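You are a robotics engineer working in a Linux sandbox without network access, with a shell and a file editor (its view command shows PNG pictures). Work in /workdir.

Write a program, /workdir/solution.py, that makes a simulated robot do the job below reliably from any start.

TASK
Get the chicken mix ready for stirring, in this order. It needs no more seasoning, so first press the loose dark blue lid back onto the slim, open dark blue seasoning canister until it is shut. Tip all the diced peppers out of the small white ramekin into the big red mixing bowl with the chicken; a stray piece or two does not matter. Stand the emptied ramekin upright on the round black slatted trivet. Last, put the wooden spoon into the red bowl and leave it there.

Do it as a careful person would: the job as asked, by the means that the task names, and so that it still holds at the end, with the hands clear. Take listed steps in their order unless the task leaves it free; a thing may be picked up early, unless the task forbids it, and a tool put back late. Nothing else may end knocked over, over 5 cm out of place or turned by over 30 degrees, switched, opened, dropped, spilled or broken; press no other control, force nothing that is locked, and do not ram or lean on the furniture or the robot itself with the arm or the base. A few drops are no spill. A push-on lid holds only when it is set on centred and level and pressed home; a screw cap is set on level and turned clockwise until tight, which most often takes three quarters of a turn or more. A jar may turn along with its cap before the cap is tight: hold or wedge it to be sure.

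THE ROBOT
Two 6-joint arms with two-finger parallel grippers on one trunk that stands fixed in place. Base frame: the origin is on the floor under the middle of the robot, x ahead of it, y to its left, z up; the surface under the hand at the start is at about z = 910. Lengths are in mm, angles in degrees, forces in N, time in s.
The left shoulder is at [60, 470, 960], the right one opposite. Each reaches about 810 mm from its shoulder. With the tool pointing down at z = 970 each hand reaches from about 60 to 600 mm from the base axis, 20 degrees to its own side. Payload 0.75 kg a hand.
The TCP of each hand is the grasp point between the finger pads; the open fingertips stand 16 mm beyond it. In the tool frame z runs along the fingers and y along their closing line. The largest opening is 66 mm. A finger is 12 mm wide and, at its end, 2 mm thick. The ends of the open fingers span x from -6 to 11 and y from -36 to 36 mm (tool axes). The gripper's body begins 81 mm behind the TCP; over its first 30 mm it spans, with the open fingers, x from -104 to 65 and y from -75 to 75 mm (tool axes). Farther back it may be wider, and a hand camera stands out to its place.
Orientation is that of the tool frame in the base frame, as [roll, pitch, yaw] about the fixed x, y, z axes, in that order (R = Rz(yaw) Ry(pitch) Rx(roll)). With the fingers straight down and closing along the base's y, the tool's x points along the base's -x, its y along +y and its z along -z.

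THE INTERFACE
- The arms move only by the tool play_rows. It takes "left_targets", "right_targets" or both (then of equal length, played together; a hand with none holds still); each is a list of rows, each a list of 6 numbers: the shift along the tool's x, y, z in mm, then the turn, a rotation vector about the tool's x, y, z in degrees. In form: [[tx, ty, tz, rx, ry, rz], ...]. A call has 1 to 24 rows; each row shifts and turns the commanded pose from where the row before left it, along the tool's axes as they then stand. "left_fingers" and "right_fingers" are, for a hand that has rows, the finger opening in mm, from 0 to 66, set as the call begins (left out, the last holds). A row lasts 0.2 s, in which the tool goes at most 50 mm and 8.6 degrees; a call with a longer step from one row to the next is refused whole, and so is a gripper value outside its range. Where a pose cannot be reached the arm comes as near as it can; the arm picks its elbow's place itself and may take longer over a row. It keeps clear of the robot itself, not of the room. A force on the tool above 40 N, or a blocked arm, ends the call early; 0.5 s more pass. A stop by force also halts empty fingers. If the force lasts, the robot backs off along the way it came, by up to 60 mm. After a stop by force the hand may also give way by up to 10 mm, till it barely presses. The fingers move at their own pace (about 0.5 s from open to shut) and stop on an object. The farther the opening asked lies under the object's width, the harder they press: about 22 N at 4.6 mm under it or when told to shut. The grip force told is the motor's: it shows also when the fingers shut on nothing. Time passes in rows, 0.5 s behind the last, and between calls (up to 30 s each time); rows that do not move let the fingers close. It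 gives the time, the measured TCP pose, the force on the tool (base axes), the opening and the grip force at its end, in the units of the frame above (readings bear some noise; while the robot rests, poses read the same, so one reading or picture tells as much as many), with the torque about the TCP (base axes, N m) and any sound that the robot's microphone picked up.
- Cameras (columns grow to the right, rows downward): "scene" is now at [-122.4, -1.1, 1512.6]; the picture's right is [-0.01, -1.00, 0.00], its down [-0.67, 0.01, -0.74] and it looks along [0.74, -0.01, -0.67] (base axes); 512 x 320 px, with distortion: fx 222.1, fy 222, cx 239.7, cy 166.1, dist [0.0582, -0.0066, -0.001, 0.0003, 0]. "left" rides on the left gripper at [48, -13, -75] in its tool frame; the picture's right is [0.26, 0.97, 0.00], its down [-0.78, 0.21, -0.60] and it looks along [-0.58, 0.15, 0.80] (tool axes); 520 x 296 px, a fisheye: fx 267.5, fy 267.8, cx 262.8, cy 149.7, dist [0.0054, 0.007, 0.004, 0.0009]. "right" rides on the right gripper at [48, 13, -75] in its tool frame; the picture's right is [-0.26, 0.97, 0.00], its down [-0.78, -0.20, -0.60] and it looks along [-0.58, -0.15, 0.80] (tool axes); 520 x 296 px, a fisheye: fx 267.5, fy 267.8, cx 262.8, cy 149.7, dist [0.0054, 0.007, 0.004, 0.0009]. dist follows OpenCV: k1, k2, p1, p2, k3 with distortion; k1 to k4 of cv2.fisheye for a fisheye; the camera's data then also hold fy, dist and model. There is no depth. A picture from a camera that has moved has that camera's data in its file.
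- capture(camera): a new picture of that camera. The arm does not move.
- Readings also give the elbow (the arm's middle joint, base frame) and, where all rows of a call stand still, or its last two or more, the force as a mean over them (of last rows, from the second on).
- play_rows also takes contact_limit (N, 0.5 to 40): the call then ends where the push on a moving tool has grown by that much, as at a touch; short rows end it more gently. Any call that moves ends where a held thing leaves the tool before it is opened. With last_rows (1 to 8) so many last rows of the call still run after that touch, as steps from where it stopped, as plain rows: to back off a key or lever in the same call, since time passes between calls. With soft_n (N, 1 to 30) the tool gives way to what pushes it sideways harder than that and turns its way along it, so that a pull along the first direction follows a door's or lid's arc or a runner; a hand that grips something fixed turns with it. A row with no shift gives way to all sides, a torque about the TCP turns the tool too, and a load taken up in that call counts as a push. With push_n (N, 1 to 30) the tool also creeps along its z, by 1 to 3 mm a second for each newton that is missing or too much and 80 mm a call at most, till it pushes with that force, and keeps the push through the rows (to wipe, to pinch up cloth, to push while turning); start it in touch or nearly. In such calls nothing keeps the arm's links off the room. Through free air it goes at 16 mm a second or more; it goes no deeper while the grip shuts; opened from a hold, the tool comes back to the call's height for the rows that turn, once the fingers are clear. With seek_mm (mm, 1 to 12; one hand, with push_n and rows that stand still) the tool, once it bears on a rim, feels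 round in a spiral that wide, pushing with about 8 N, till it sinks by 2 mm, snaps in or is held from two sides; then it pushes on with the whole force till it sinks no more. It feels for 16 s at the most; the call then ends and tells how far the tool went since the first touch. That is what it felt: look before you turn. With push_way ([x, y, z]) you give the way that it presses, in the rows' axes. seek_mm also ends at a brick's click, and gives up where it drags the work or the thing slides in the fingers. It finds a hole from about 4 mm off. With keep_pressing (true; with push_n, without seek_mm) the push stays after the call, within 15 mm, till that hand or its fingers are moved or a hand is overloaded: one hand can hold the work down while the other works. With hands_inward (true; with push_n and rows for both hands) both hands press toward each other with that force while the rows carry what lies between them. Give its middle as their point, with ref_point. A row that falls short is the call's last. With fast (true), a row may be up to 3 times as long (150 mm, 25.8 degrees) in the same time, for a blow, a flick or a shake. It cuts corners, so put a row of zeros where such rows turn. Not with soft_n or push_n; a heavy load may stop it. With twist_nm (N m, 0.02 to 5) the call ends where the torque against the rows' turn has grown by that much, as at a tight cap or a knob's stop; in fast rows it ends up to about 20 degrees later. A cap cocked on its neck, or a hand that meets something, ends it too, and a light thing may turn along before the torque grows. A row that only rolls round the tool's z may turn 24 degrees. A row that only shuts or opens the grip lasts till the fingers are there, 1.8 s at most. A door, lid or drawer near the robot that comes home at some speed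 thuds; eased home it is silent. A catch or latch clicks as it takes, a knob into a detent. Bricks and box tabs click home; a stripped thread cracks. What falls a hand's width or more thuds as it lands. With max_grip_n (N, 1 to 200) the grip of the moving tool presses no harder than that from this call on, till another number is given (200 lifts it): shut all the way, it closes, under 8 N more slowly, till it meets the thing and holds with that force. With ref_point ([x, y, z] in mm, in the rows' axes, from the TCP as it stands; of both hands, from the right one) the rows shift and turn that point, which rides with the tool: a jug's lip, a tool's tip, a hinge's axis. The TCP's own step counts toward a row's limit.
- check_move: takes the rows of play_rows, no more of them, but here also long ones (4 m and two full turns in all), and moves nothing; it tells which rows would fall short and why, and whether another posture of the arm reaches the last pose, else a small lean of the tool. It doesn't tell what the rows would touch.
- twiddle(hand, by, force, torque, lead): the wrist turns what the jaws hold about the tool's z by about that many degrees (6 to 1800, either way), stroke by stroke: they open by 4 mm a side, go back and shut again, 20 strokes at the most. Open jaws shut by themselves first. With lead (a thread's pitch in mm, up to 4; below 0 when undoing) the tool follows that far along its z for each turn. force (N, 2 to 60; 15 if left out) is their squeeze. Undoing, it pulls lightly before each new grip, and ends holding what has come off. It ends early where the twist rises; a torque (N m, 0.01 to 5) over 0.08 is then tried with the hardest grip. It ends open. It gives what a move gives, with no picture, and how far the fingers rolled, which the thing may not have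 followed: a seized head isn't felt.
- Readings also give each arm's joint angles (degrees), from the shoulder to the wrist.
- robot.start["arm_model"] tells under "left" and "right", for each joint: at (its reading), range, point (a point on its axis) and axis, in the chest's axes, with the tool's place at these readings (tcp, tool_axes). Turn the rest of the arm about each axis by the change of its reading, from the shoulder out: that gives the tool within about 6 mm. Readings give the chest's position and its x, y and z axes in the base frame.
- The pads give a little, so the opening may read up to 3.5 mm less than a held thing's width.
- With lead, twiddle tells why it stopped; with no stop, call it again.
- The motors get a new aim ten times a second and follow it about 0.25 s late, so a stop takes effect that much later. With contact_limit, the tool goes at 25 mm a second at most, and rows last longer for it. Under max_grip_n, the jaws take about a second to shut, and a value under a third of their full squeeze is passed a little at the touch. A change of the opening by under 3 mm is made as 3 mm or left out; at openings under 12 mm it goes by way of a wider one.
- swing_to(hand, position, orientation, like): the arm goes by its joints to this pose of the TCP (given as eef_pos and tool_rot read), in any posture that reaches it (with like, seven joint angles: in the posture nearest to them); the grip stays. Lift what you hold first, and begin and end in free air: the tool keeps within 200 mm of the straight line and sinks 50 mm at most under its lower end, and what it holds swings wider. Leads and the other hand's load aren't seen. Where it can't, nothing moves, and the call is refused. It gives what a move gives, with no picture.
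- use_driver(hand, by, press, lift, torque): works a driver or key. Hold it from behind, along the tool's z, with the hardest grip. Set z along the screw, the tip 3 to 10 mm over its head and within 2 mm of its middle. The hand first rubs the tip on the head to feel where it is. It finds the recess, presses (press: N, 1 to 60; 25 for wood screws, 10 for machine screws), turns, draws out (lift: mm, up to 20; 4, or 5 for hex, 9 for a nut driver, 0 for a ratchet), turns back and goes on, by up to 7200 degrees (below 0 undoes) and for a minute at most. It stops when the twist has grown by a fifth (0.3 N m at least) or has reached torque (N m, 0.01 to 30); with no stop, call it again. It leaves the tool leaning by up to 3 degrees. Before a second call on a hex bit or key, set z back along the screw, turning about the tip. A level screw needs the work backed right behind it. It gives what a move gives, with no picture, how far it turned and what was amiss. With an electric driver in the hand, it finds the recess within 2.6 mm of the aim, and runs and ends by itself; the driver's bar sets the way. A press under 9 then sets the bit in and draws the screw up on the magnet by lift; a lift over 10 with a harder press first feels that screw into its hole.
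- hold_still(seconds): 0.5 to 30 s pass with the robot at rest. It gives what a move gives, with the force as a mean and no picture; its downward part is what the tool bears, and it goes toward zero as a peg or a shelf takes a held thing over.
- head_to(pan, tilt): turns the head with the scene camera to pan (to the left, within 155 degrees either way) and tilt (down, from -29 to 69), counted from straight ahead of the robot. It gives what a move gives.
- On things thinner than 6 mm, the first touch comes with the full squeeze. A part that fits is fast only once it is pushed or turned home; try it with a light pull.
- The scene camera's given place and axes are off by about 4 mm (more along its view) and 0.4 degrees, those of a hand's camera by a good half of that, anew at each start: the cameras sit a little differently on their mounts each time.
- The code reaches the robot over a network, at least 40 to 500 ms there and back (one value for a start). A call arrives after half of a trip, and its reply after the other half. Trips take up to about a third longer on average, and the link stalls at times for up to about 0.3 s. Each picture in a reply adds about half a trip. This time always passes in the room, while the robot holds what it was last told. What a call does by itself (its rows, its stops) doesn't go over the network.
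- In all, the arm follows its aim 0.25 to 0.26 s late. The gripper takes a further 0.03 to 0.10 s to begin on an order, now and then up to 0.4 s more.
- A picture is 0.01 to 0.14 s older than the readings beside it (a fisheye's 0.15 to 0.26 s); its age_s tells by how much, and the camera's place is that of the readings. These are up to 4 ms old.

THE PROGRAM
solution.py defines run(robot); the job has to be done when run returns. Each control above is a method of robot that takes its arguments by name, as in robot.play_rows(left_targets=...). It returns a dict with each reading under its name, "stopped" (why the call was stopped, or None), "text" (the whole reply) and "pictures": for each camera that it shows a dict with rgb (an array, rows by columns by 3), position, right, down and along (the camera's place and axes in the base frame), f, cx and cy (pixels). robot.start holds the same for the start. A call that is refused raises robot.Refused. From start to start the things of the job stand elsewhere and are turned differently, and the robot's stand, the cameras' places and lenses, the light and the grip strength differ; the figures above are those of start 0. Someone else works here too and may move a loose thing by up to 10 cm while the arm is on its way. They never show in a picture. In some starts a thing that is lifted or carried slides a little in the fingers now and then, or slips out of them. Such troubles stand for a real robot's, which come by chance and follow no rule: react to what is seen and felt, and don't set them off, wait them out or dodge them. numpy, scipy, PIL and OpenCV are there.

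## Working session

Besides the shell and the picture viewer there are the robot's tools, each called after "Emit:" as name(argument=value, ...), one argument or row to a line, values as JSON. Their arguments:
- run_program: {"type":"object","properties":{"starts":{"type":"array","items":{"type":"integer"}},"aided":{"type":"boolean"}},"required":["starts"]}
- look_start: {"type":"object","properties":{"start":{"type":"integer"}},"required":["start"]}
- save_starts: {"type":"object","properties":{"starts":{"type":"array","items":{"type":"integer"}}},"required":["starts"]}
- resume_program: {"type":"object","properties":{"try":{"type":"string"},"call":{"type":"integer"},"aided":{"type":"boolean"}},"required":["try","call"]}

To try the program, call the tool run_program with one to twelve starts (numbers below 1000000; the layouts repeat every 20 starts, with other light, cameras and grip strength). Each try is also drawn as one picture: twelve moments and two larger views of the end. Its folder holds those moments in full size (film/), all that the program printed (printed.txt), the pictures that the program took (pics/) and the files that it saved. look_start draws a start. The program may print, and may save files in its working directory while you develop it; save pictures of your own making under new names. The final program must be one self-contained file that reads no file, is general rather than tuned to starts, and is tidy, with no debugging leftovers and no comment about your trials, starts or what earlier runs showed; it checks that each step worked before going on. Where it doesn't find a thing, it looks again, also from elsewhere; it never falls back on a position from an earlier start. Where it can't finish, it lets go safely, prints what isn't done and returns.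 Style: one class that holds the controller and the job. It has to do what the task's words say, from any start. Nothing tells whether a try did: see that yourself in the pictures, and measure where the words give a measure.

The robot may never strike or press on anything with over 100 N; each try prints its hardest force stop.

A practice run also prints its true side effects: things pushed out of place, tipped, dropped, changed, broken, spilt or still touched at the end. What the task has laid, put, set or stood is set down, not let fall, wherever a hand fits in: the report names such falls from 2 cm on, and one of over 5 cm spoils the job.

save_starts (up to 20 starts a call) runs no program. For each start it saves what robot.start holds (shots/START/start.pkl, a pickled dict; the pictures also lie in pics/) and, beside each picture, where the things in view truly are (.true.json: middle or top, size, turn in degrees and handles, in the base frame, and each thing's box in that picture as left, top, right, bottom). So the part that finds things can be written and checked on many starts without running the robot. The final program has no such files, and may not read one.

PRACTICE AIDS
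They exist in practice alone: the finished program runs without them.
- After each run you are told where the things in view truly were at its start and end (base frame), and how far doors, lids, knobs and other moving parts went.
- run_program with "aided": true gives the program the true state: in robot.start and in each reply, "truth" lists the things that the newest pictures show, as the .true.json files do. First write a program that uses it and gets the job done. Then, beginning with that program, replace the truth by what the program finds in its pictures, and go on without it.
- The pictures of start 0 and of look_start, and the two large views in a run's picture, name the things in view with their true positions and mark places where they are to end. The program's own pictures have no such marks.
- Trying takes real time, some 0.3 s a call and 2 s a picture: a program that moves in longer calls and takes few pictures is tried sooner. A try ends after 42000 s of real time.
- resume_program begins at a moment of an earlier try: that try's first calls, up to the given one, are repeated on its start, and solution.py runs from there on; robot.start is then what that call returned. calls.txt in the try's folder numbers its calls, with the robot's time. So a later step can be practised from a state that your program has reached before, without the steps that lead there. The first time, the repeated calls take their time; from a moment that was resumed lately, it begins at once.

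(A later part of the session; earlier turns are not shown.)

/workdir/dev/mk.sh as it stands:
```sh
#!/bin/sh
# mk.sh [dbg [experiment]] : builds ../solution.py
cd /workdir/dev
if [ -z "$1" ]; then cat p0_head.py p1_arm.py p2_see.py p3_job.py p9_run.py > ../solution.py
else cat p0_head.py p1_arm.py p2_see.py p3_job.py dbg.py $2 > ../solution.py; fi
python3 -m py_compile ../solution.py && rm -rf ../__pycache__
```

```bash
cd /workdir/dev; sed -n 331,609p p3_job.py; cat p9_run.py
```

```text
        def beside(heading):
            rot = leaning(heading, 35.0)
            return self.at["lid"] + 22 * Z - 52 * flat(heading) - rot @ TIP, rot

        sides, bared = [], []
        for wanted in (40, -40):
            heading, q = self.choose(hand, [(abs(heading - wanted), heading, [beside(heading)]) for heading in range(-60, 61, 10)])
            self.travel(hand, *beside(heading), q)
            view = self.look(hand)
            facing = heading_of(view.pos - self.at["lid"]) + np.arange(-50.0, 51.0, 5.0)
            pixels = self.project(view, self.at["lid"] + circle(32.6, 0, facing) + np.arange(-9, 11, 0.25)[:, None, None] * Z)
            seen = self.sample(view.free, pixels, "constant").min(0) > 0.9
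            sides.extend(facing[seen])
            bared.extend(0.25 * (self.sample(self.shade(view, "wood"), pixels) > 0.5).sum(0)[seen])
        if np.sum(bared) < 6:
            return None
        headings = np.arange(0.0, 360.0, 5.0)
        expected = np.clip(0.5 + 6 * np.cos(np.radians(headings[:, None] - sides)), 0, 5)
        return headings[((np.minimum(bared, 5) - expected) ** 2).sum(1).argmin()]

    def nudge_lid(self, hand, heading, strokes):
        """Pushes the lid on with the edge of the shut fingers, letting it settle after each stroke, until its skirt meets the wall."""
        def at(ahead, up):
            corner, flare = (HEEL, 12.0) if roll else (TOE, 20.0)
            rot, overhang = leaning(heading, lean, roll), 13 * np.tan(np.radians(max(flare - lean, 0)))
            return self.at["lid"] + up * Z + (ahead - 34 - overhang) * flat(heading) - rot @ corner, rot

        options = []
        for lean, roll in product(range(-15, 26, 10), (0, 180)):
            options.append((0.4 * abs(lean - (15 if roll else 25)), (lean, roll), [at(-14, 35), at(-14, -9), at(strokes[-1], -6)]))
        (lean, roll), q = self.choose(hand, options)
        self.travel(hand, *at(-14, 35), q, fingers=0)
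        back = -14
        for stroke in strokes:
            self.settle(hand, *at(back, -8), 1.2, 1, step=10)
            self.move(hand, at(stroke, -6), step=2)
            back = stroke - 16
        self.move(hand, at(back, -7), step=4)
        self.at["canister"] = self.at["canister"] + (strokes[-1] - 4) * flat(heading)

    def press_lid(self, hand, most):
        """Presses on the lid's middle, ever harder up to that force, until it snaps home."""
        def at(up):
            rot = leaning(self.bearing(hand, self.at["lid"]), 15.0)
            return self.at["lid"] + (7 + up) * Z - rot @ TIP, rot

        _, q = self.choose(hand, [(0, None, [at(30), at(0)])])
        self.travel(hand, *at(30), q, fingers=0)
        self.settle(hand, *at(10), 1.2, 2)
        self.move(hand, at(0), step=3)
        for force in (9, 15, 20, 23, 26, 29, 32):
            if self.snapped or force > most or np.linalg.norm(self.now[hand + "_ft_force"]) > 35:
                break
            self.press(hand, *at(0), *np.linspace(force - 5, force, 5))
        self.move(hand, at(22), step=5)

    def shut_canister(self):
        if not self.snapped and not self.lid_is_on():
            self.put_lid_on()
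        hand = self.hand_for("canister")
        for most in (20, 32, 32, 32, 32, 32):
            if self.snapped:
                return
            self.look_down_on_lid(hand)
            heading = self.high_side(hand)
            if heading is None:
                self.press_lid(hand, most)
                if self.snapped:
                    return
                self.look_down_on_lid(hand)
            self.nudge_lid(hand, heading or 0.0, (6, 10))
        raise RuntimeError("the lid has not snapped home")

    # ---------------------------------------------------------------- the ramekin
    # It is pinched by its wall, with the hand's camera looking into it, and is tipped by rolling the hand over.

    @staticmethod
    def pinch(foot, heading, side, up=0.0):
        """The pose that pinches the wall of a ramekin standing at 'foot', which then is on that side (left: 1) of the fingers."""
        rot = leaning(heading, 45.0, 180.0)
        return foot + turn(Z, heading) @ (9.0, -46.0 * side, 58.0 - 19.0 + up) - rot @ TIP, rot

    def pouring(self, hand, start, side, rim, axes):
        """The ways to tip a ramekin, whose rim and axes are given in the tool's, over the bowl, from the pose 'start'."""
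        bowl, shape = self.at["bowl"], rim + np.vstack([rings(0, 49), rings(-58, 45)]) @ axes.T
        bearing = self.bearing(hand, bowl)
        for short, offset in product((0, 20, 40), range(-90, 91, 15)):
            poses = []
            for part in np.linspace(0, 1, 7):
                rot = leaning(bearing + offset, 45 + 52 * part ** 1.5, 180 * (1 - side * part))
                height = WORKTOP + 112 - min((BODY @ rot.T)[:, 2].min() - 21, (shape @ rot.T)[:, 2].min() - 30 * (1 - 2 * part))
                poses.append(((bowl - short * flat(bearing) - rot @ rim) * (1, 1, 0) + height * Z, rot))
            yield 0.5 * short + 0.1 * abs(offset), poses, [self.above(hand, *start, poses[0][0][2]), *poses]

    def standing(self, hand, start, rim, axes):
        """The ways to stand a held ramekin on the trivet, from the pose 'start'."""
        level = turn(np.degrees(np.cross(start[1] @ axes[:, 2], Z))) @ start[1]
        for yaw in range(-120, 121, 15):
            rot = turn(Z, yaw) @ level
            pos = self.at["trivet"] + (18 + 58) * Z - rot @ rim
            outward = abs((pos - TOOL_LENGTH * rot[:, 2])[1]) - abs(self.arm[hand].shoulder[1])
            yield 0.1 * abs(yaw) + 0.3 * max(outward, 0), (pos, rot), [(pos * (1, 1, 0) + start[0][2] * Z, rot), (pos, rot)]

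    def take_ramekin(self):
        hand = self.hand_for("ramekin")
        foot, options = self.at["ramekin"], []
        for offset, side in product(range(-100, 101, 10), (1, -1)):
            heading = self.bearing(hand, foot) + offset
            poses = [self.pinch(foot - 55 * flat(heading), heading, side, 70), self.pinch(foot, heading, side)]
            options.append((0.1 * abs(offset), (heading, side), poses))
        for (heading, side), q in self.ways(hand, options):
            pos, rot = self.pinch(foot, heading, side)
            held = rot.T @ (foot + 58 * Z - pos), rot.T
            if any(self.ways(hand, self.pouring(hand, (pos, rot), side, *held), q)):
                break
        else:
            raise RuntimeError("no grip on the ramekin would let it be tipped")
        self.travel(hand, *self.pinch(foot - 55 * flat(heading), heading, side, 70), q, fingers=18)
        self.find(hand, "ramekin")
        self.settle(hand, *self.pinch(self.at["ramekin"], heading, side, 33), 1.5, 1)
        self.sight(hand, "ramekin", 40)
        self.settle(hand, *self.pinch(self.at["ramekin"], heading, side, 25), 1.0, 2)
        self.move(hand, self.pinch(self.at["ramekin"], heading, side), step=5)
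        self.grip(hand, 0)
        self.take_up(hand, "ramekin", 18, (9, 10), self.at["ramekin"] + 58 * Z)
        self.side = side
        self.move(hand, self.pinch(self.at["ramekin"], heading, side, 20), step=5)
        self.check_load(hand, 5.0)

    def peppers_left(self, hand):
        """The share of the ramekin's inside that is still green or yellow; red may be the bowl, mirrored in the glaze."""
        view, load = self.check_load(hand), self.arm[hand].load
        pos, rot = self.pose(hand)
        inside = np.vstack([circle(radius, 0.0, np.arange(0, 360, 100 / radius)) for radius in np.arange(1, 43, 1.7)])
        pixels = self.project(view, pos + (load.pos + inside @ load.rot.T) @ rot.T)
        seen = self.sample(view.free, pixels, "constant") > 0.9
        return (self.sample(self.shade(view, "greenish"), pixels)[seen] > 0.6).mean()

    def tip_peppers(self):
        self.clear_hands()
        self.survey("ramekin", "bowl", "trivet")
        self.take_ramekin()
        hand = self.hand_for("ramekin")
        load = self.arm[hand].load
        self.rise(hand, 1100.0, step=15)
        self.survey("bowl")
        for _ in range(3):
            poses, _ = self.choose(hand, self.pouring(hand, self.pose(hand), self.side, load.pos, load.rot), self.joints(hand))
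            self.move(hand, self.above(hand, *self.pose(hand), poses[0][0][2]), poses[0], step=20, swing=4)
            if not self.has_moved("bowl"):
                break
        self.check_load(hand)
        self.move(hand, *poses[1:], step=12, swing=3.5)
        for _ in range(4):
            if self.peppers_left(hand) < 0.02:
                break
            self.move(hand, *[poses[-2], poses[-1]] * 2, swing=7)
        left = self.peppers_left(hand)
        self.move(hand, *poses[-2::-1], step=20)
        if left > 0.05:
            raise RuntimeError("peppers are still in the ramekin")

    def stand_ramekin(self):
        hand = self.hand_for("ramekin")
        if not self.arm[hand].load:
            self.take_ramekin()
            self.rise(hand, 1100.0, step=15)
        load = self.arm[hand].load
        self.check_load(hand)
        self.survey("trivet")
        for _ in range(3):
            (pos, rot), _ = self.choose(hand, self.standing(hand, self.pose(hand), load.pos, load.rot), self.joints(hand))
            self.move(hand, self.above(hand, pos, rot, self.pose(hand)[0][2]), step=25)
            if not self.has_moved("trivet"):
                break
        self.move(hand, (pos + 25 * Z, rot), step=20)
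        self.check_load(hand)
        rot = turn(np.degrees(np.cross(rot @ load.rot[:, 2], Z))) @ rot
        self.lower(hand, self.at["trivet"] + (18 + 58) * Z - rot @ load.pos, rot, 12.0)
        self.at["ramekin"] = self.pose(hand)[0] + rot @ load.pos - 58 * Z
        self.let_go(hand)
        if self.sight(hand, "ramekin") > 20:
            raise RuntimeError("the ramekin doesn't stand where it was set")

    # ---------------------------------------------------------------- the spoon

    def spoon_grip(self, along, flip, lean, roll, up=0.0):
        """The pose that holds the handle so far from the head, leaning along the handle and rolled about it."""
        axes = turn(Z, heading_of(self.axes["spoon"][:, 0]))
        rot = axes @ turn(X, roll) @ leaning(0.0, lean, flip)
        return self.at["spoon"] + axes @ (-along, 0, 10) + (9.0 - TIP[2]) * rot[:, 2] - TIP[0] * rot[:, 0] + up * Z, rot

    def laying(self, hand, start, head, axes):
        """The ways to lay a held spoon with its head on the food and its handle on the bowl's rim."""
        for yaw, roll, aside in product(range(0, 360, 15), range(-30, 31, 15), (0, 30, -30, 55, -55)):
            spoon = turn(Z, yaw) @ turn(Y, 20.0) @ turn(X, roll)
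            rest = self.at["bowl"] + turn(Z, yaw) @ (-np.sqrt(133 ** 2 - aside ** 2), aside, 112 + 6)
            rot = spoon @ axes.T
            pos = rest + 160 * spoon[:, 0] - rot @ head
            cost = 1.2 * abs(roll) + 0.4 * abs(aside) + 0.03 * np.linalg.norm(turn_between(start[1], rot))
            yield cost, (pos, rot), [self.above(hand, *start, 1080.0), self.above(hand, pos, rot, 1080.0), (pos, rot)]

    def take_spoon(self, hand):
        options = [(0.2 * (grip[0] - 88) + 0.2 * abs(grip[2]) + 0.8 * abs(grip[3]), grip, [self.spoon_grip(*grip, up) for up in (60, 0)])
                   for grip in product((88, 125), (0, 180), range(-30, 46, 15), range(-24, 25, 8))]
        for grip, q in self.ways(hand, options):
            pos, rot = self.spoon_grip(*grip)
            if any(self.ways(hand, self.laying(hand, (pos, rot), rot.T @ (self.at["spoon"] + 10 * Z - pos), rot.T @ self.axes["spoon"]), q)):
                break
        else:
            raise RuntimeError("no grip on the spoon would get it to the bowl")
        self.travel(hand, *self.above(hand, *self.spoon_grip(*grip), 1030.0), q, fingers=28)
        self.find(hand, "spoon")
        self.settle(hand, *self.spoon_grip(*grip, 30), 1.5, 1)
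        self.sight(hand, "spoon", 30)
        self.lower(hand, *self.spoon_grip(*grip, 3), 5.0)
        self.grip(hand, 0)
        self.take_up(hand, "spoon", 28, (0, 7), self.at["spoon"] + 10 * Z, self.axes["spoon"])
        self.move(hand, self.spoon_grip(*grip, 30), step=6)
        self.check_load(hand)

    def spoon_is_in(self):
        self.clear_hands()
        view = self.survey("bowl")
        return self.spot(view, "spoon in the bowl", self.at["bowl"], 84) is not None

    def lay_spoon(self):
        if self.spoon_is_in():
            return
        self.survey("spoon")
        hand = self.hand_for("spoon")
        self.take_spoon(hand)
        load = self.arm[hand].load
        self.rise(hand, 1080.0, step=20)
        self.check_load(hand)
        self.has_moved("bowl")
        for _ in range(3):
            (pos, rot), _ = self.choose(hand, self.laying(hand, self.pose(hand), load.pos, load.rot), self.joints(hand))
            self.move(hand, self.above(hand, pos, rot, 1090.0), step=25)
            if not self.has_moved("bowl"):
                break
        self.check_load(hand)
        self.lower(hand, pos, rot, 14.0)
        self.let_go(hand)
        if not self.spoon_is_in():
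            raise RuntimeError("the spoon doesn't lie in the bowl")

    # ---------------------------------------------------------------- the job

    def clear_hands(self):
        """Sets down whatever is still held and takes both hands back to where they started."""
        for hand, arm in self.arm.items():
            for _ in range(3):
                try:
                    if arm.load:
                        self.put_back(hand)
                    self.park(hand)
                    break
                except RuntimeError as trouble:
                    print("while clearing the %s hand: %s" % (hand, trouble))

    def attempt(self, words, step):
        """Tries a step up to four times, and tells whether it worked."""
        for _ in range(4):
            try:
                step()
                return True
            except RuntimeError as trouble:
                print("could not %s: %s" % (words, trouble))
                self.clear_hands()
        return False

    def run(self):
        steps = [("shut the canister", self.shut_canister), ("tip the peppers into the bowl", self.tip_peppers),
                 ("stand the ramekin on the trivet", self.stand_ramekin), ("put the spoon into the bowl", self.lay_spoon)]
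        while steps and self.attempt(*steps[0]):
            steps.pop(0)
        self.clear_hands()
        print("not done: " + "; ".join(words for words, _ in steps) if steps else "done")
def run(robot):
    Cook(robot).run()
```

```bash
cd /workdir/dev; cat dbg.py; cat e10.py; cat e8.py; cat off.py; cat last.sh
```

```text
import pickle, builtins, os, traceback
np.set_printoptions(precision=1, suppress=True, linewidth=220)
_print = builtins.print
def log(*a):
    with open('log.txt', 'a') as f: _print(*a, file=f)
def print(*a): _print(*a); log('PRINT', *a)
def rv(R): return Rotation.from_matrix(R).as_rotvec(degrees=True)
TN = {'lidded canister': 'seasoning canister', 'lid': 'canister lid', 'canister': 'seasoning canister', 'ramekin': 'ramekin', 'bowl': 'mixing bowl', 'trivet': 'trivet', 'spoon': 'wooden spoon'}
class Dbg(Cook):
    n = 0; calls = 0; trace = []; long = 90; quiet = True
    def __init__(s, robot):
        s.truth = {}; s.views = []; s.fits = []; s.tnote(robot.start)
        super().__init__(robot); s.fits = []
    def tnote(s, r):
        for t in r.get('truth') or []:
            if isinstance(t, dict) and 'name' in t: s.truth[t['name']] = t
    def T(s, n):
        t = s.truth.get(TN[n])
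        if not t: return np.full(3, np.nan)
        c = np.array(t['centre'], float)
        if n == 'lid' and c[2] > 1000: return c - 3.5 * Z
        if n == 'spoon': return c + 108.5 * flat(t['yaw']) - 12 * Z
        return c - SIZE[n.split()[-1]][1] / 2 * Z
    def tt(s, n):
        t = s.truth.get(TN[n]); return '%s %s tilt %s yaw %s' % (n, t['centre'], t['tilt'], t['yaw']) if t else ''
    def call(s, name, **a):
        r = super().call(name, **a); s.tnote(r); s.calls += 1
        if r['stopped']: log('   STOP', s.calls, name, r['stopped'][:s.long])
        extra = [l for l in r['text'].split('\n') if not l.startswith(('t:', 'left', 'right', 'chest', 'head ', 'taken', 'truth', 'stop'))]
        if extra: log('   TEXT', s.calls, extra)
        return r
    def view_of(s, picture, pos, rot):
        v = Cook.view_of(picture, pos, rot); v.raw = picture['rgb']; return v
    def look(s, c):
        v = super().look(c); s.views.append((c, v, {k: x for k, x in s.now.items() if k not in ('pictures', 'text', 'truth')}, {h: (a.offsets, a.load and dict(vars(a.load))) for h, a in s.arm.items()}, dict(s.truth), dict(s.at))); s.fits = []; return v
    def fit(s, view, outline, *a, **k):
        f = super().fit(view, outline, *a, **k)
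        pts = np.vstack([p for _, p, _ in outline(f.rot.T @ (view.pos - f.pos))])
        s.fits.append((f.match, s.project(view, f.pos + pts @ f.rot.T), f.pos.copy(), f.rot)); return f
    def spot(s, view, name, near, reach):
        f = super().spot(view, name, near, reach); s.score = f.score if f else 0; s.last = f.pos if f else np.full(3, np.nan); return f
    def show(s, tag):
        v = s.views[-1][1]; im = cv2.resize(v.raw[:, :, ::-1], None, fx=2, fy=2, interpolation=cv2.INTER_CUBIC)
        if s.fits:
            for a in max(s.fits, key=lambda f: f[0])[1]:
                if np.abs(a).max() < 2000: cv2.circle(im, tuple(int(round(k * 2 + .5)) for k in a), 1, (0, 255, 0), -1)
        cv2.imwrite('d%02d_%s.jpg' % (len(s.views) - 1, tag), im)
    def st(s, h, tag=''):
        p, R = s.pose(h)
        log('%-12s c%d t=%.0f' % (tag, s.calls, s.now['t']), 'pos', p, 'lead', s.arm[h].aim[0] - p, 'F', np.array(s.now[h + '_ft_force']), 'w', s.now[h + '_width'], 'g', s.now[h + '_finger_force'], 'q', s.joints(h).round().astype(int))
    def survey(s, *names):
        v = super().survey(*names); log('survey c%d' % s.calls, *['%s %s %s' % (n, s.at[n][:2], (s.at[n] - s.T(n))[:2]) for n in names]); return v
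    def sight(s, hand, name, search=0., view=None, *a, **k):
        s.score = 0; s.fits = []
        try:
            off = super().sight(hand, name, search, view, *a, **k); return off
        finally:
            s.show(name.split()[0]); log(' sight v%d' % (len(s.views) - 1), name, s.at[name], 'err', s.at[name] - s.T(name), 'off', s.arm[hand].offsets, 'score %.2f' % s.score, 'match', '%.2f/%d' % (max([0] + [f[0] for f in s.fits]), len(s.fits)))
    def check_load(s, hand, *a, **k):
        l = s.arm[hand].load
        try: return super().check_load(hand, *a, **k)
        finally:
            s.show('held'); p, R = s.pose(hand)
            log(' load v%d' % (len(s.views) - 1), l.name, l.pos, 'tilt', (R @ l.rot)[:2, 2] * 57.3, 'at', p + R @ l.pos, 'w', s.now[hand + '_width'], 'g', s.now[hand + '_finger_force'], 'match', '%.2f/%d' % (max([0] + [f[0] for f in s.fits]), len(s.fits)), '| true', s.tt(l.name), s.tt('canister') if l.name == 'lid' else '')
    def choose(s, hand, *a, **k):
        c, q = super().choose(hand, *a, **k); log(' choose', c if np.isscalar(c) or (isinstance(c, tuple) and len(c) == 4) else '', q.round()); return c, q
    def lower(s, hand, pos, rot, *a):
        c = s.calls; s.trace = []
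        try: super().lower(hand, pos, rot, *a)
        finally: log(' lower', s.calls - c, 'calls, end', s.pose(hand)[0] - pos, ' '.join('%.0f/%.1f/%.0f' % (w - pos[2], z - w, f) for w, z, f in s.trace))
    def peppers_left(s, hand):
        x = super().peppers_left(hand); log(' peppers %.3f' % x); return x
    def has_moved(s, n):
        a = s.at[n]; r = super().has_moved(n); log(' moved', n, r, s.last - a, 'score %.2f' % s.score); return r
    def lid_inside(s):
        i = super().lid_inside(); log(' inside %.1f true %.1f' % (i, s.T('lid')[0] - (s.T('bowl')[0] - 180)), s.at['lid'], 'score %.2f' % s.score, 'match %.2f' % s.fits[-1][0]); return i
    def travel(s, hand, *a, **k):
        super().travel(hand, *a, **k); s.st(hand, ' travel')
    def settle(s, hand, pos, rot, *a, **k):
        c = s.calls; s.first = None; super().settle(hand, pos, rot, *a, **k); s.quiet or log('   settle', s.calls - c, 'first', s.first - pos, 'end', s.pose(hand)[0] - pos)
    def move(s, hand, *p, **k):
        r = super().move(hand, *p, **k); s.first = s.pose(hand)[0]; s.trace.append((p[-1][0][2], s.first[2], s.now[hand + '_ft_force'][2]))
        if np.linalg.norm(s.first - p[-1][0]) > 4 and not r: log('   move miss', s.first - p[-1][0])
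        return r
    def grip(s, hand, o):
        super().grip(hand, o); s.st(hand, ' grip %.0f' % o)
    def press(s, hand, pos, rot, *f):
        super().press(hand, pos, rot, *f); s.st(hand, ' press %d' % f[-1])
    def mark(s, hand, tag):
        s.look(hand); s.show(tag); l, c = (s.truth[TN[n]] for n in ('lid', 'canister'))
        log(' mark v%d' % (len(s.views) - 1), tag, 'lid-can', np.array(l['centre']) - c['centre'], 'tilt', l['tilt'], 'can', c['centre'], c['tilt'])
    def lid_shows_skirt(s, v):
        r = super().lid_shows_skirt(v); log(' upside down', r); return r
    def lidstate(s):
        l, c = (s.truth[TN[n]] for n in ('lid', 'canister')); d = np.array(l['centre']) - c['centre']
        return 'lid-can %d,%d,%d t%d high %.0f can %d,%d' % (*d, l['tilt'], heading_of(-d) % 360, *c['centre'][:2])
    def look_down_on_lid(s, hand):
        try: super().look_down_on_lid(hand)
        finally: s.show('down'); log('LID down v%d c%d' % (len(s.views) - 1, s.calls), 'err', (s.at['lid'] - s.T('lid'))[:2], 'match %.2f' % max([0] + [f[0] for f in s.fits]), 'score %.2f' % s.score, s.lidstate())
    def high_side(s, hand):
        h = super().high_side(hand); log('LID high', h); return h
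    def save(s):
        for c, v, *_ in s.views: v.rgb = None; v.shades = {}; v.free = v.free.astype(np.uint8)
        pickle.dump((s.robot.start, s.views), open('views.pkl', 'wb'))
def run(robot):
    j = EXP(robot)
    try: j.run()
    except Exception: log(traceback.format_exc()[-700:])
    log('END t=%.0f calls %d' % (j.now['t'], j.calls), *[j.tt(n) for n in list(TN)[1:]]); j.save()
EXP = Dbg
class Resumed:
    """mix-in: carries on from a moment of an earlier try"""
    def __init__(s, robot):
        import types
        start, views = pickle.load(open('/workdir/runs/%s/views.pkl' % s.origin, 'rb'))
        s.real = robot
        super().__init__(types.SimpleNamespace(start=start))
        s.robot = types.SimpleNamespace(start=start, Refused=robot.Refused, **{n: getattr(robot, n) for n in ('play_rows', 'capture', 'swing_to', 'head_to', 'hold_still')})
        s.now.update(robot.start)
        for h, a in s.arm.items(): a.aim = s.reading(h)
class E(Dbg):
    def attempt(s, words, step):
        log('STEP', words, 'c%d' % s.calls); return super().attempt(words, step)
    def spoon_is_in(s):
        r = super().spoon_is_in(); s.fits = []; s.show('end'); log('SPOON in', r, '%.2f' % s.score, s.tt('spoon')); return r
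    def let_go(s, hand):
        n = s.arm[hand].load.name; s.look(hand); a = s.tt(n); super().let_go(hand); s.look(hand); s.show('letgo'); log('LETGO', a, '->', s.tt(n))
EXP = E
class E(Dbg):
    def run(s):
        s.shut_canister()
EXP = E
# offline helpers: load a run's views with the current code
import pickle, sys, types, numpy as np
src = ''.join(open('/workdir/dev/' + f).read() for f in ('p0_head.py', 'p1_arm.py', 'p2_see.py', 'p3_job.py'))
exec(src)
np.set_printoptions(precision=1, suppress=True, linewidth=220)
def rv(R): return Rotation.from_matrix(R).as_rotvec(degrees=True)
def load(run):
    start, views = pickle.load(open('/workdir/runs/%s/views.pkl' % run, 'rb'))
    c = Cook(types.SimpleNamespace(start=start))
    out = []
    for cam, v, now, arms, truth, at in views:
        pic = dict(rgb=v.raw, f=v.focus[0], fy=v.focus[1], cx=v.centre[0], cy=v.centre[1], dist=v.dist, model='fisheye' if v.on_hand else 'x')
        w = Cook.view_of(pic, v.pos, v.rot); w.free = v.free.astype(np.float32); w.raw = v.raw
        out.append(types.SimpleNamespace(cam=cam, view=w, now=now, arms=arms, truth=truth, at=at))
    return c, out
def enter(c, s):
    c.now.update(s.now); c.at = dict(s.at)
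    for h, (sk, l) in s.arms.items():
        c.arm[h].offsets = sk; c.arm[h].load = l and types.SimpleNamespace(**l)
#!/bin/sh
# last.sh [pattern] : logs of the newest run_program call
cd /workdir; n=$(ls -dt runs/* | head -1 | sed 's/_start.*//')
for r in $(ls -d ${n}_start* | sort -V); do echo "== $r"; grep -E "${1:-.}" $r/log.txt | cut -c1-${2:-230}; done
```

```bash
cd /workdir/dev; mkdir -p old/c9; cp p*.py dbg.py old/c9/; ./mk.sh; wc ../solution.py
```

```text
 1187  7961 64613 ../solution.py
```

Emit:
run_program(
  starts=[60],
)

```text
start 60: the program ran to its end; ended at 285 s after 184 calls; force stops 0; side effects: none; picture: runs/057_start60/film.png
truly, at the start (base frame, mm): seasoning canister middle [400.0, -280.0, 965.0], turned -90.0 degrees; ramekin middle [360.0, 190.0, 939.0], turned -90.0 degrees; mixing bowl middle [400.0, -50.0, 966.0], turned -90.0 degrees; trivet middle [340.0, 360.0, 919.0], turned -90.0 degrees; wooden spoon middle [537.0, -345.0, 922.0], turned -89.0 degrees; canister lid middle [340.0, -380.0, 914.0], turned -90.0 degrees; spoon rest middle [537.0, -335.0, 917.0], turned -89.0 degrees; top worktop unit drawer middle [458.0, 370.0, 780.0], slid to 0.0 (shut 0.0, open 475.0)
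truly, at the end (base frame, mm): seasoning canister middle [405.0, -281.0, 965.0], turned -90.0 degrees; ramekin middle [337.0, 364.0, 957.0], turned -134.0 degrees; mixing bowl middle [400.0, -50.0, 966.0], turned -90.0 degrees; trivet middle [340.0, 360.0, 919.0], turned -90.0 degrees; wooden spoon middle [401.0, 26.0, 1008.0], turned -92.0 degrees; canister lid middle [405.0, -281.0, 1018.0], turned -83.0 degrees; spoon rest middle [537.0, -335.0, 917.0], turned -89.0 degrees; top worktop unit drawer middle [458.0, 370.0, 780.0], slid to 0.0 (shut 0.0, open 475.0)
truly, parts that move: top worktop unit drawer slides from 0 (shut) to 475 (open) mm: 0 at the start, 0 to 0 on the way, 0 at the end; right pan cupboard door turns from 0 (shut) to 108 (open) degrees: 0 at the start, 0 to 0 on the way, 0 at the end; left pan cupboard door turns from 0 (shut) to 108 (open) degrees: 0 at the start, 0 to 0 on the way, 0 at the end; second worktop unit drawer slides from 0 (shut) to 475 (open) mm: 0 at the start, 0 to 0 on the way, 0 at the end
done
```

```bash
cd /workdir; sed -n 1,60p runs/056_start14/log.txt | cut -c1-260; echo; echo =====; grep -n "" runs/056_start20/log.txt | sed -n 1,90p | grep -E "LID|LETGO|load|canister|PRINT|STOP|TEXT|miss" | cut -c1-260
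```

```text
STEP shut the canister c0
survey c1 canister [ 406.1 -326. ] [6.1 4. ] bowl [396.7 -92.3] [-3.3  7.7]
survey c2 lid [ 340.8 -424.2] [0.8 5.8]
 inside 122.7 true 120.0 [ 342.7 -425.5  910. ] score 0.93 match 1.00
 choose (1, array([-84.7, 195.3,   0. ]), np.float64(-90.54776072823041), 0) [ 10. -12. 117.   0.  75. 100.]
 travel      c4 t=5 pos [ 341.7 -422.6  989.6] lead [ 1.5  0.6 -1.8] F [0.6 2.1 6.2] w 43.9 g 0.1 q [ 10 -12 117   0  75 100]
 sight v2 lid [ 339.2 -435.6  909.4] err [-0.8 -5.6 -1.1] off [ 1.3 -0.2 -0.5 -3.1  1.2 -0.1] score 1.00 match 0.94/1
   move miss [ 3.4 -5.3  3.5]
 travel      c12 t=19 pos [ 300.7 -469.8 1158.9] lead [0.1 4.6 6. ] F [ 2.3  1.1 -6.9] w 66.1 g 0.0 q [  0 -19  91   0 109   0]
survey c13 canister [ 405.7 -326.1] [5.7 3.9] bowl [396.7 -92.3] [-3.3  7.7]
survey c14 lid [ 261.4 -236.3] [0.4 6.7]
 inside 42.6 true 41.0 [ 262.6 -236.9  910. ] score 0.75 match 1.00
 choose (1, array([-25.6,   6.7,   0. ]), np.float64(9.3868459789645), 36) [ 80. -25. 136. -39.  62.  87.]
 travel      c16 t=23 pos [ 212.5 -243.7  990. ] lead [-3.4 -2.4 -9.8] F [0.9 0.  6.9] w 43.9 g 0.0 q [ 80 -24 135 -39  62  87]
 sight v5 lid [ 261.5 -238.6  909.3] err [ 0.5  4.4 -1.2] off [ 1.1 -0.1 -0.7 -2.   0.9  1.5] score 0.92 match 1.00/1
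   move miss [0.3 0.8 7.2]
   move miss [5.3 0.5 8.6]
 travel      c24 t=34 pos [ 300.7 -470.3 1158.2] lead [ 3.4  2.1 -0.5] F [ -8.    1.9 -11.1] w 66.1 g 0.1 q [  0 -19  91   0 109   0]
survey c25 canister [ 405.2 -326.6] [5.2 3.4] bowl [396.7 -92.3] [-3.3  7.7]
survey c28 lid [ 235.8 -230. ] [-0.2  7. ]
 inside 17.2 true 16.0 [ 237.2 -230.8  910. ] score 0.61 match 1.00
 choose  [ 109.   14.  128.  -57.   97. -122.]
 travel      c30 t=41 pos [ 145.1 -214.9  953.6] lead [ 4.1 -9.  -8.9] F [0.9 3.  5.9] w 66.1 g 0.0 q [ 109   14  128  -57   97 -122]
 sight v9 lid [ 233.6 -231.3  909.3] err [-2.4  5.7 -1.2] off [ 1.1 -0.4 -0.6 -2.   1.   2.2] score 0.44 match 0.98/1
 upside down False
 sight v10 lid [ 234.2 -229.6  913.5] err [-1.8  7.4  3. ] off [ 0.8 -0.1 -0.8 -1.9  0.6  2.3] score 0.55 match 0.97/1
 sight v11 lid [ 233.8 -229.7  913.2] err [-2.2  7.3  2.7] off [ 0.8 -0.1 -0.8 -1.9  0.6  2.3] score 0.00 match 0.96/1
 grip 0      c39 t=48 pos [ 194.2 -216.9  922.2] lead [ 2.4 -7.7 -5.5] F [ 2.  -8.8  5.9] w 8.1 g 21.3 q [ 101   17  132  -64   89 -118]
 load v12 lid [-4.1  2.9 41.8] tilt [-0.5  0.6] at [ 278.7 -230.8  970.3] w 6.3 g 21.4 match 0.76/10 | true lid [282.0, -237.0, 963.0] tilt 0 yaw -87.0 canister [400.0, -330.0, 965.0] tilt 0 yaw -90.0
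 choose  [  93.   19.  133.  -77.   99. -117.]
 load v13 lid [-4.   2.8 41.6] tilt [ 0.1 -0.5] at [ 371.9 -322.5 1087.1] w 6.3 g 20.9 match 0.93/1 | true lid [373.0, -328.0, 1075.0] tilt 2 yaw -85.0 canister [400.0, -330.0, 965.0] tilt 0 yaw -90.0
 sight v13 canister [ 401.3 -329.4  918.3] err [1.3 0.6 8.3] off [ 0.9 -0.3 -0.5 -1.6  0.3  2.6] score 0.72 match 0.92/2
 load v14 lid [-4.   2.8 41.5] tilt [0.3 0.5] at [ 390.2 -328.2 1059.3] w 6.3 g 20.8 match 0.98/1 | true lid [391.0, -333.0, 1050.0] tilt 1 yaw -85.0 canister [400.0, -330.0, 965.0] tilt 0 yaw -90.0
 sight v14 canister [ 400.8 -325.3  915.7] err [0.8 4.7 5.7] off [ 0.9 -0.3 -0.5 -1.6  0.3  2.6] score 0.00 match 0.73/2
 grip 46     c49 t=58 pos [ 348.6 -312.9 1028.3] lead [ 0.8 -8.3 -6. ] F [2.  0.4 5. ] w 46.3 g 0.1 q [  64   -5  148 -104   82 -125]
LETGO lid [390.0, -330.0, 1024.0] tilt 1 yaw -85.0 -> lid [389.0, -329.0, 1022.0] tilt 10 yaw -85.0
 choose 248.04033631847574 [ 13. -11.  99.  18.  80. 123.]
 travel      c54 t=68 pos [ 381.9 -335.5 1092.9] lead [-1.7  0.2  8.4] F [12.2  3.   6.7] w 66.1 g 0.2 q [ 13 -11  99  18  80 123]
LID down v17 c55 err [1.3 1.9] match 0.41 score 1.00 lid-can -11,1,57 t10 high 355 can 400,-330
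 choose  [  36.  -16.  107.  -11.   79. -132.]
 travel      c58 t=74 pos [ 332.  -316.8 1068.6] lead [-3.  -0.7  2.1] F [10.2  7.5  5.5] w 0.0 g 15.4 q [  36  -16  107  -11   79 -133]
 choose 246.99116140838777 [ 12. -10.  98.  18.  80. 124.]
 travel      c70 t=96 pos [ 386.8 -339.3 1093.7] lead [-0.5 -0.5  7.8] F [12.7  3.1  6.5] w 65.9 g 0.0 q [ 12 -11  98  18  80 123]
LID down v18 c71 err [  1.  -93.1] match 0.00 score 0.00 lid-can -1,96,-51 t180 high 271 can 407,-333
PRINT could not shut the canister: the lid is not on the canister
 travel      c74 t=101 pos [ 300.9 -469.9 1159.4] lead [-3.   0.5  5. ] F [ 2.1  1.1 -7.4] w 65.9 g 0.0 q [  0 -19  90   0 109   0]
survey c76 canister [ 412.9 -329.7] [5.9 3.3] bowl [396.1 -91.9] [-3.9  8.1]
survey c83 lid [ 413.5 -327.7] [  7.5 -90.7]
 inside 179.9 true 186.0 [ 412.9 -328.3  910. ] score 0.64 match 0.51
 choose (0, array([-141.9,   78.1,    0. ]), np.float64(1.1519107632492087), 36) [ 37. -20. 132. -31.  42.  54.]
 travel      c85 t=110 pos [ 361.8 -327.8  988.2] lead [-0.6 -3.  -4.7] F [-0.2 -0.4  7.1] w 43.9 g 0.1 q [ 37 -20 132 -31  42  54]
 sight v25 lid [ 407.6 -233.5  909.4] err [ 1.6  3.5 -1.1] off [ 0.4 -0.2 -0.6 -1.5  0.3  2.6] score 0.63 match 0.97/3
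 travel      c89 t=115 pos [ 300.5 -469.4 1158. ] lead [1.9 2.8 0.1] F [-8.4  2.1 -9.5] w 65.9 g 0.1 q [  0 -19  91   0 109   0]
survey c90 canister [536.6  63.8] [129.6 396.8] bowl [394.9 -93. ] [-5.1  7. ]
survey c91 lid [ 413.3 -327.8] [  7.3 -90.8]
 inside 179.9 true 186.0 [ 412.9 -328.2  910. ] score 0.64 match 0.51
PRINT could not shut the canister: the left hand has no way to get there
survey c93 canister [536.5  63.9] [129.5 396.9] bowl [395. -93.] [-5.  7.]
survey c94 lid [ 414. -328.] [  8. -91.]
 inside 179.8 true 186.0 [ 412.8 -327.9  910. ] score 0.63 match 0.53

=====
1:STEP shut the canister c0
2:survey c1 canister [ 408.8 -283.1] [ 8.8 -3.1] bowl [401.1 -46.8] [1.1 3.2]
9:survey c13 canister [ 408.6 -282.7] [ 8.6 -2.7] bowl [401.1 -46.9] [1.1 3.1]
16:survey c25 canister [ 408.6 -283.1] [ 8.6 -3.1] bowl [401.3 -46.9] [1.3 3.1]
26: load v11 lid [-3.   1.8 42.3] tilt [ 0.6 -0.7] at [ 279.8 -231.1  966.8] w 5.9 g 22.8 match 0.58/10 | true lid [280.0, -231.0, 964.0] tilt 1 yaw -82.0 canister [400.0, -280.0, 965.0] tilt 0 yaw -90.0
28: load v12 lid [-3.2 -0.  42.4] tilt [ 1.5 -2.9] at [ 378.1 -277.5 1082.2] w 5.9 g 23.1 match 0.90/10 | true lid [378.0, -277.0, 1079.0] tilt 1 yaw -80.0 canister [400.0, -280.0, 965.0] tilt 0 yaw -90.0
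29: sight v12 canister [ 399.7 -282.1  911.5] err [-0.3 -2.1  1.5] off [-0.2  0.3 -0.2 -2.1  0.8 -0.6] score 0.81 match 0.96/1
30: load v13 lid [-2.9  0.1 40.9] tilt [-0.3 -0.2] at [ 388.  -280.5 1051.8] w 5.9 g 23.7 match 0.92/1 | true lid [388.0, -279.0, 1050.0] tilt 3 yaw -80.0 canister [400.0, -280.0, 965.0] tilt 0 yaw -90.0
31: sight v13 canister [ 399.3 -281.8  910.9] err [-0.7 -1.8  0.9] off [-0.2  0.3 -0.2 -2.1  0.8 -0.6] score 0.00 match 0.80/2
33:LETGO lid [387.0, -277.0, 1027.0] tilt 3 yaw -80.0 -> lid [386.0, -277.0, 1021.0] tilt 10 yaw -80.0
36:LID down v16 c58 err [ 3.3 -6.9] match 0.62 score 1.00 lid-can -14,3,56 t10 high 348 can 400,-280
41:LID down v17 c74 err [ 0.4 -6.9] match 0.80 score 0.63 lid-can 5,4,57 t8 high 219 can 402,-282
46:LID high 215.0
48:   move miss [ 0.3 -0.  -4.5]
52:LID down v21 c99 err [ 27.3 -28.6] match 0.03 score 0.47 lid-can -116,111,-51 t180 high 316 can 401,-282
57:LID high None
69:LID down v24 c126 err [19.9 -9. ] match 0.05 score 0.45 lid-can -116,111,-51 t180 high 316 can 401,-282
74:LID down v25 c139 err [23.2 -4.2] match 0.10 score 0.49 lid-can -116,111,-51 t180 high 316 can 401,-282
79:LID high None
```

```bash
cd /workdir; sed -n 34,52p runs/056_start20/log.txt | cut -c1-260; ls runs/056_start20 runs/056_start20/film | head -80; sed -n 55,100p runs/056_start20/calls.txt | cut -c1-200
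```

```text
 choose 254.02677041076885 [ 19.  -7.  97.  18.  78. 123.]
 travel      c57 t=79 pos [ 384.8 -295.  1085.5] lead [-5.1  6.7 14.1] F [15.6  6.6  7.3] w 66.1 g 0.0 q [ 19  -7  96  18  79 123]
LID down v16 c58 err [ 3.3 -6.9] match 0.62 score 1.00 lid-can -14,3,56 t10 high 348 can 400,-280
 choose  [  43.  -11.  102.  -12.   80. -126.]
 travel      c61 t=86 pos [ 330.4 -272.5 1069. ] lead [-6.   5.   7.5] F [12.2 10.   7.8] w 0.0 g 17.3 q [  43  -11  102  -12   80 -126]
 choose 252.89836676926927 [ 18.  -7.  96.  18.  78. 123.]
 travel      c73 t=109 pos [ 391.2 -299.1 1085.6] lead [-4.9  6.1 14.2] F [16.2  6.6  7.9] w 66.1 g 0.1 q [ 18  -6  95  18  79 123]
LID down v17 c74 err [ 0.4 -6.9] match 0.80 score 0.63 lid-can 5,4,57 t8 high 219 can 402,-282
 choose 40 [ 19. -25. 122.  16.  51. -28.]
 travel      c77 t=115 pos [ 362.2 -323.4 1056.7] lead [-3.5  6.7 11.1] F [13.1  3.1  5.9] w 66.1 g 0.0 q [ 19 -25 122  15  51 -27]
 choose -40 [ 54.   2.  96. -35.  86.  98.]
 travel      c81 t=120 pos [ 360.5 -246.8 1056. ] lead [-3.7  7.3 -4. ] F [2.3 2.1 7.1] w 66.1 g 0.1 q [ 54   2  96 -35  86  98]
LID high 215.0
 choose  [ 29.  24.  55.  -1. 106.  -6.]
   move miss [ 0.3 -0.  -4.5]
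 travel      c85 t=125 pos [ 455.8 -250.6 1065.9] lead [-6.   5.  21.5] F [24.4 15.5 10.7] w 0.0 g 16.5 q [ 29  24  55   0 106  -6]
 choose 252.95334681074408 [ 18.  -8.  97.  18.  78. 123.]
 travel      c95 t=143 pos [ 387.3 -301.1 1084.9] lead [-4.5  6.7 14.6] F [15.8  5.9  7.1] w 65.5 g 0.0 q [ 18  -8  97  18  78 123]
LID down v21 c99 err [ 27.3 -28.6] match 0.03 score 0.47 lid-can -116,111,-51 t180 high 316 can 401,-282
runs/056_start20:
calls.txt
d02_lid.jpg
d05_lid.jpg
d08_lid.jpg
d09_lid.jpg
d10_lid.jpg
d11_held.jpg
d12_canister.jpg
d12_held.jpg
d13_canister.jpg
d13_held.jpg
d15_letgo.jpg
d16_down.jpg
d17_down.jpg
d21_down.jpg
d24_down.jpg
d25_down.jpg
d28_down.jpg
d29_down.jpg
d32_down.jpg
d33_down.jpg
d36_down.jpg
d37_down.jpg
d40_down.jpg
d44_lid.jpg
d47_lid.jpg
d50_lid.jpg
d51_lid.jpg
d52_lid.jpg
d53_held.jpg
d54_held.jpg
d56_letgo.jpg
film
film.png
log.txt
pics
printed.txt
solution.py
views.pkl

runs/056_start20/film:
00_0s.png
01_27s.png
02_92s.png
03_146s.png
04_229s.png
05_474s.png
06_518s.png
07_602s.png
08_608s.png
09_617s.png
10_628s.png
11_630s.png
55 73.0 s play_rows
56 77.4 s swing_to
57 78.8 s play_rows
58 79.0 s capture
59 80.6 s play_rows
60 84.7 s swing_to
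61 85.8 s play_rows
62 87.5 s play_rows
63 88.4 s play_rows
64 91.8 s play_rows
65 92.9 s play_rows
66 95.8 s play_rows
67 96.9 s play_rows
68 97.8 s play_rows
69 100.5 s play_rows
70 102.1 s play_rows
71 104.0 s play_rows
72 108.2 s swing_to
73 109.3 s play_rows
74 109.5 s capture
75 111.0 s play_rows
76 113.8 s swing_to
77 114.9 s play_rows
78 115.1 s capture
79 116.6 s play_rows
80 118.9 s swing_to
81 120.0 s play_rows
82 120.2 s capture
83 121.7 s play_rows
84 123.8 s swing_to
85 124.9 s play_rows
86 126.5 s play_rows
87 127.4 s play_rows
88 130.3 s play_rows
89 131.4 s play_rows
90 132.3 s play_rows
91 135.2 s play_rows
92 136.7 s play_rows
93 138.8 s play_rows
94 141.4 s swing_to
95 142.8 s play_rows
96 143.1 s capture
97 144.8 s play_rows
98 145.0 s capture
99 146.2 s play_rows
100 147.6 s play_rows
```

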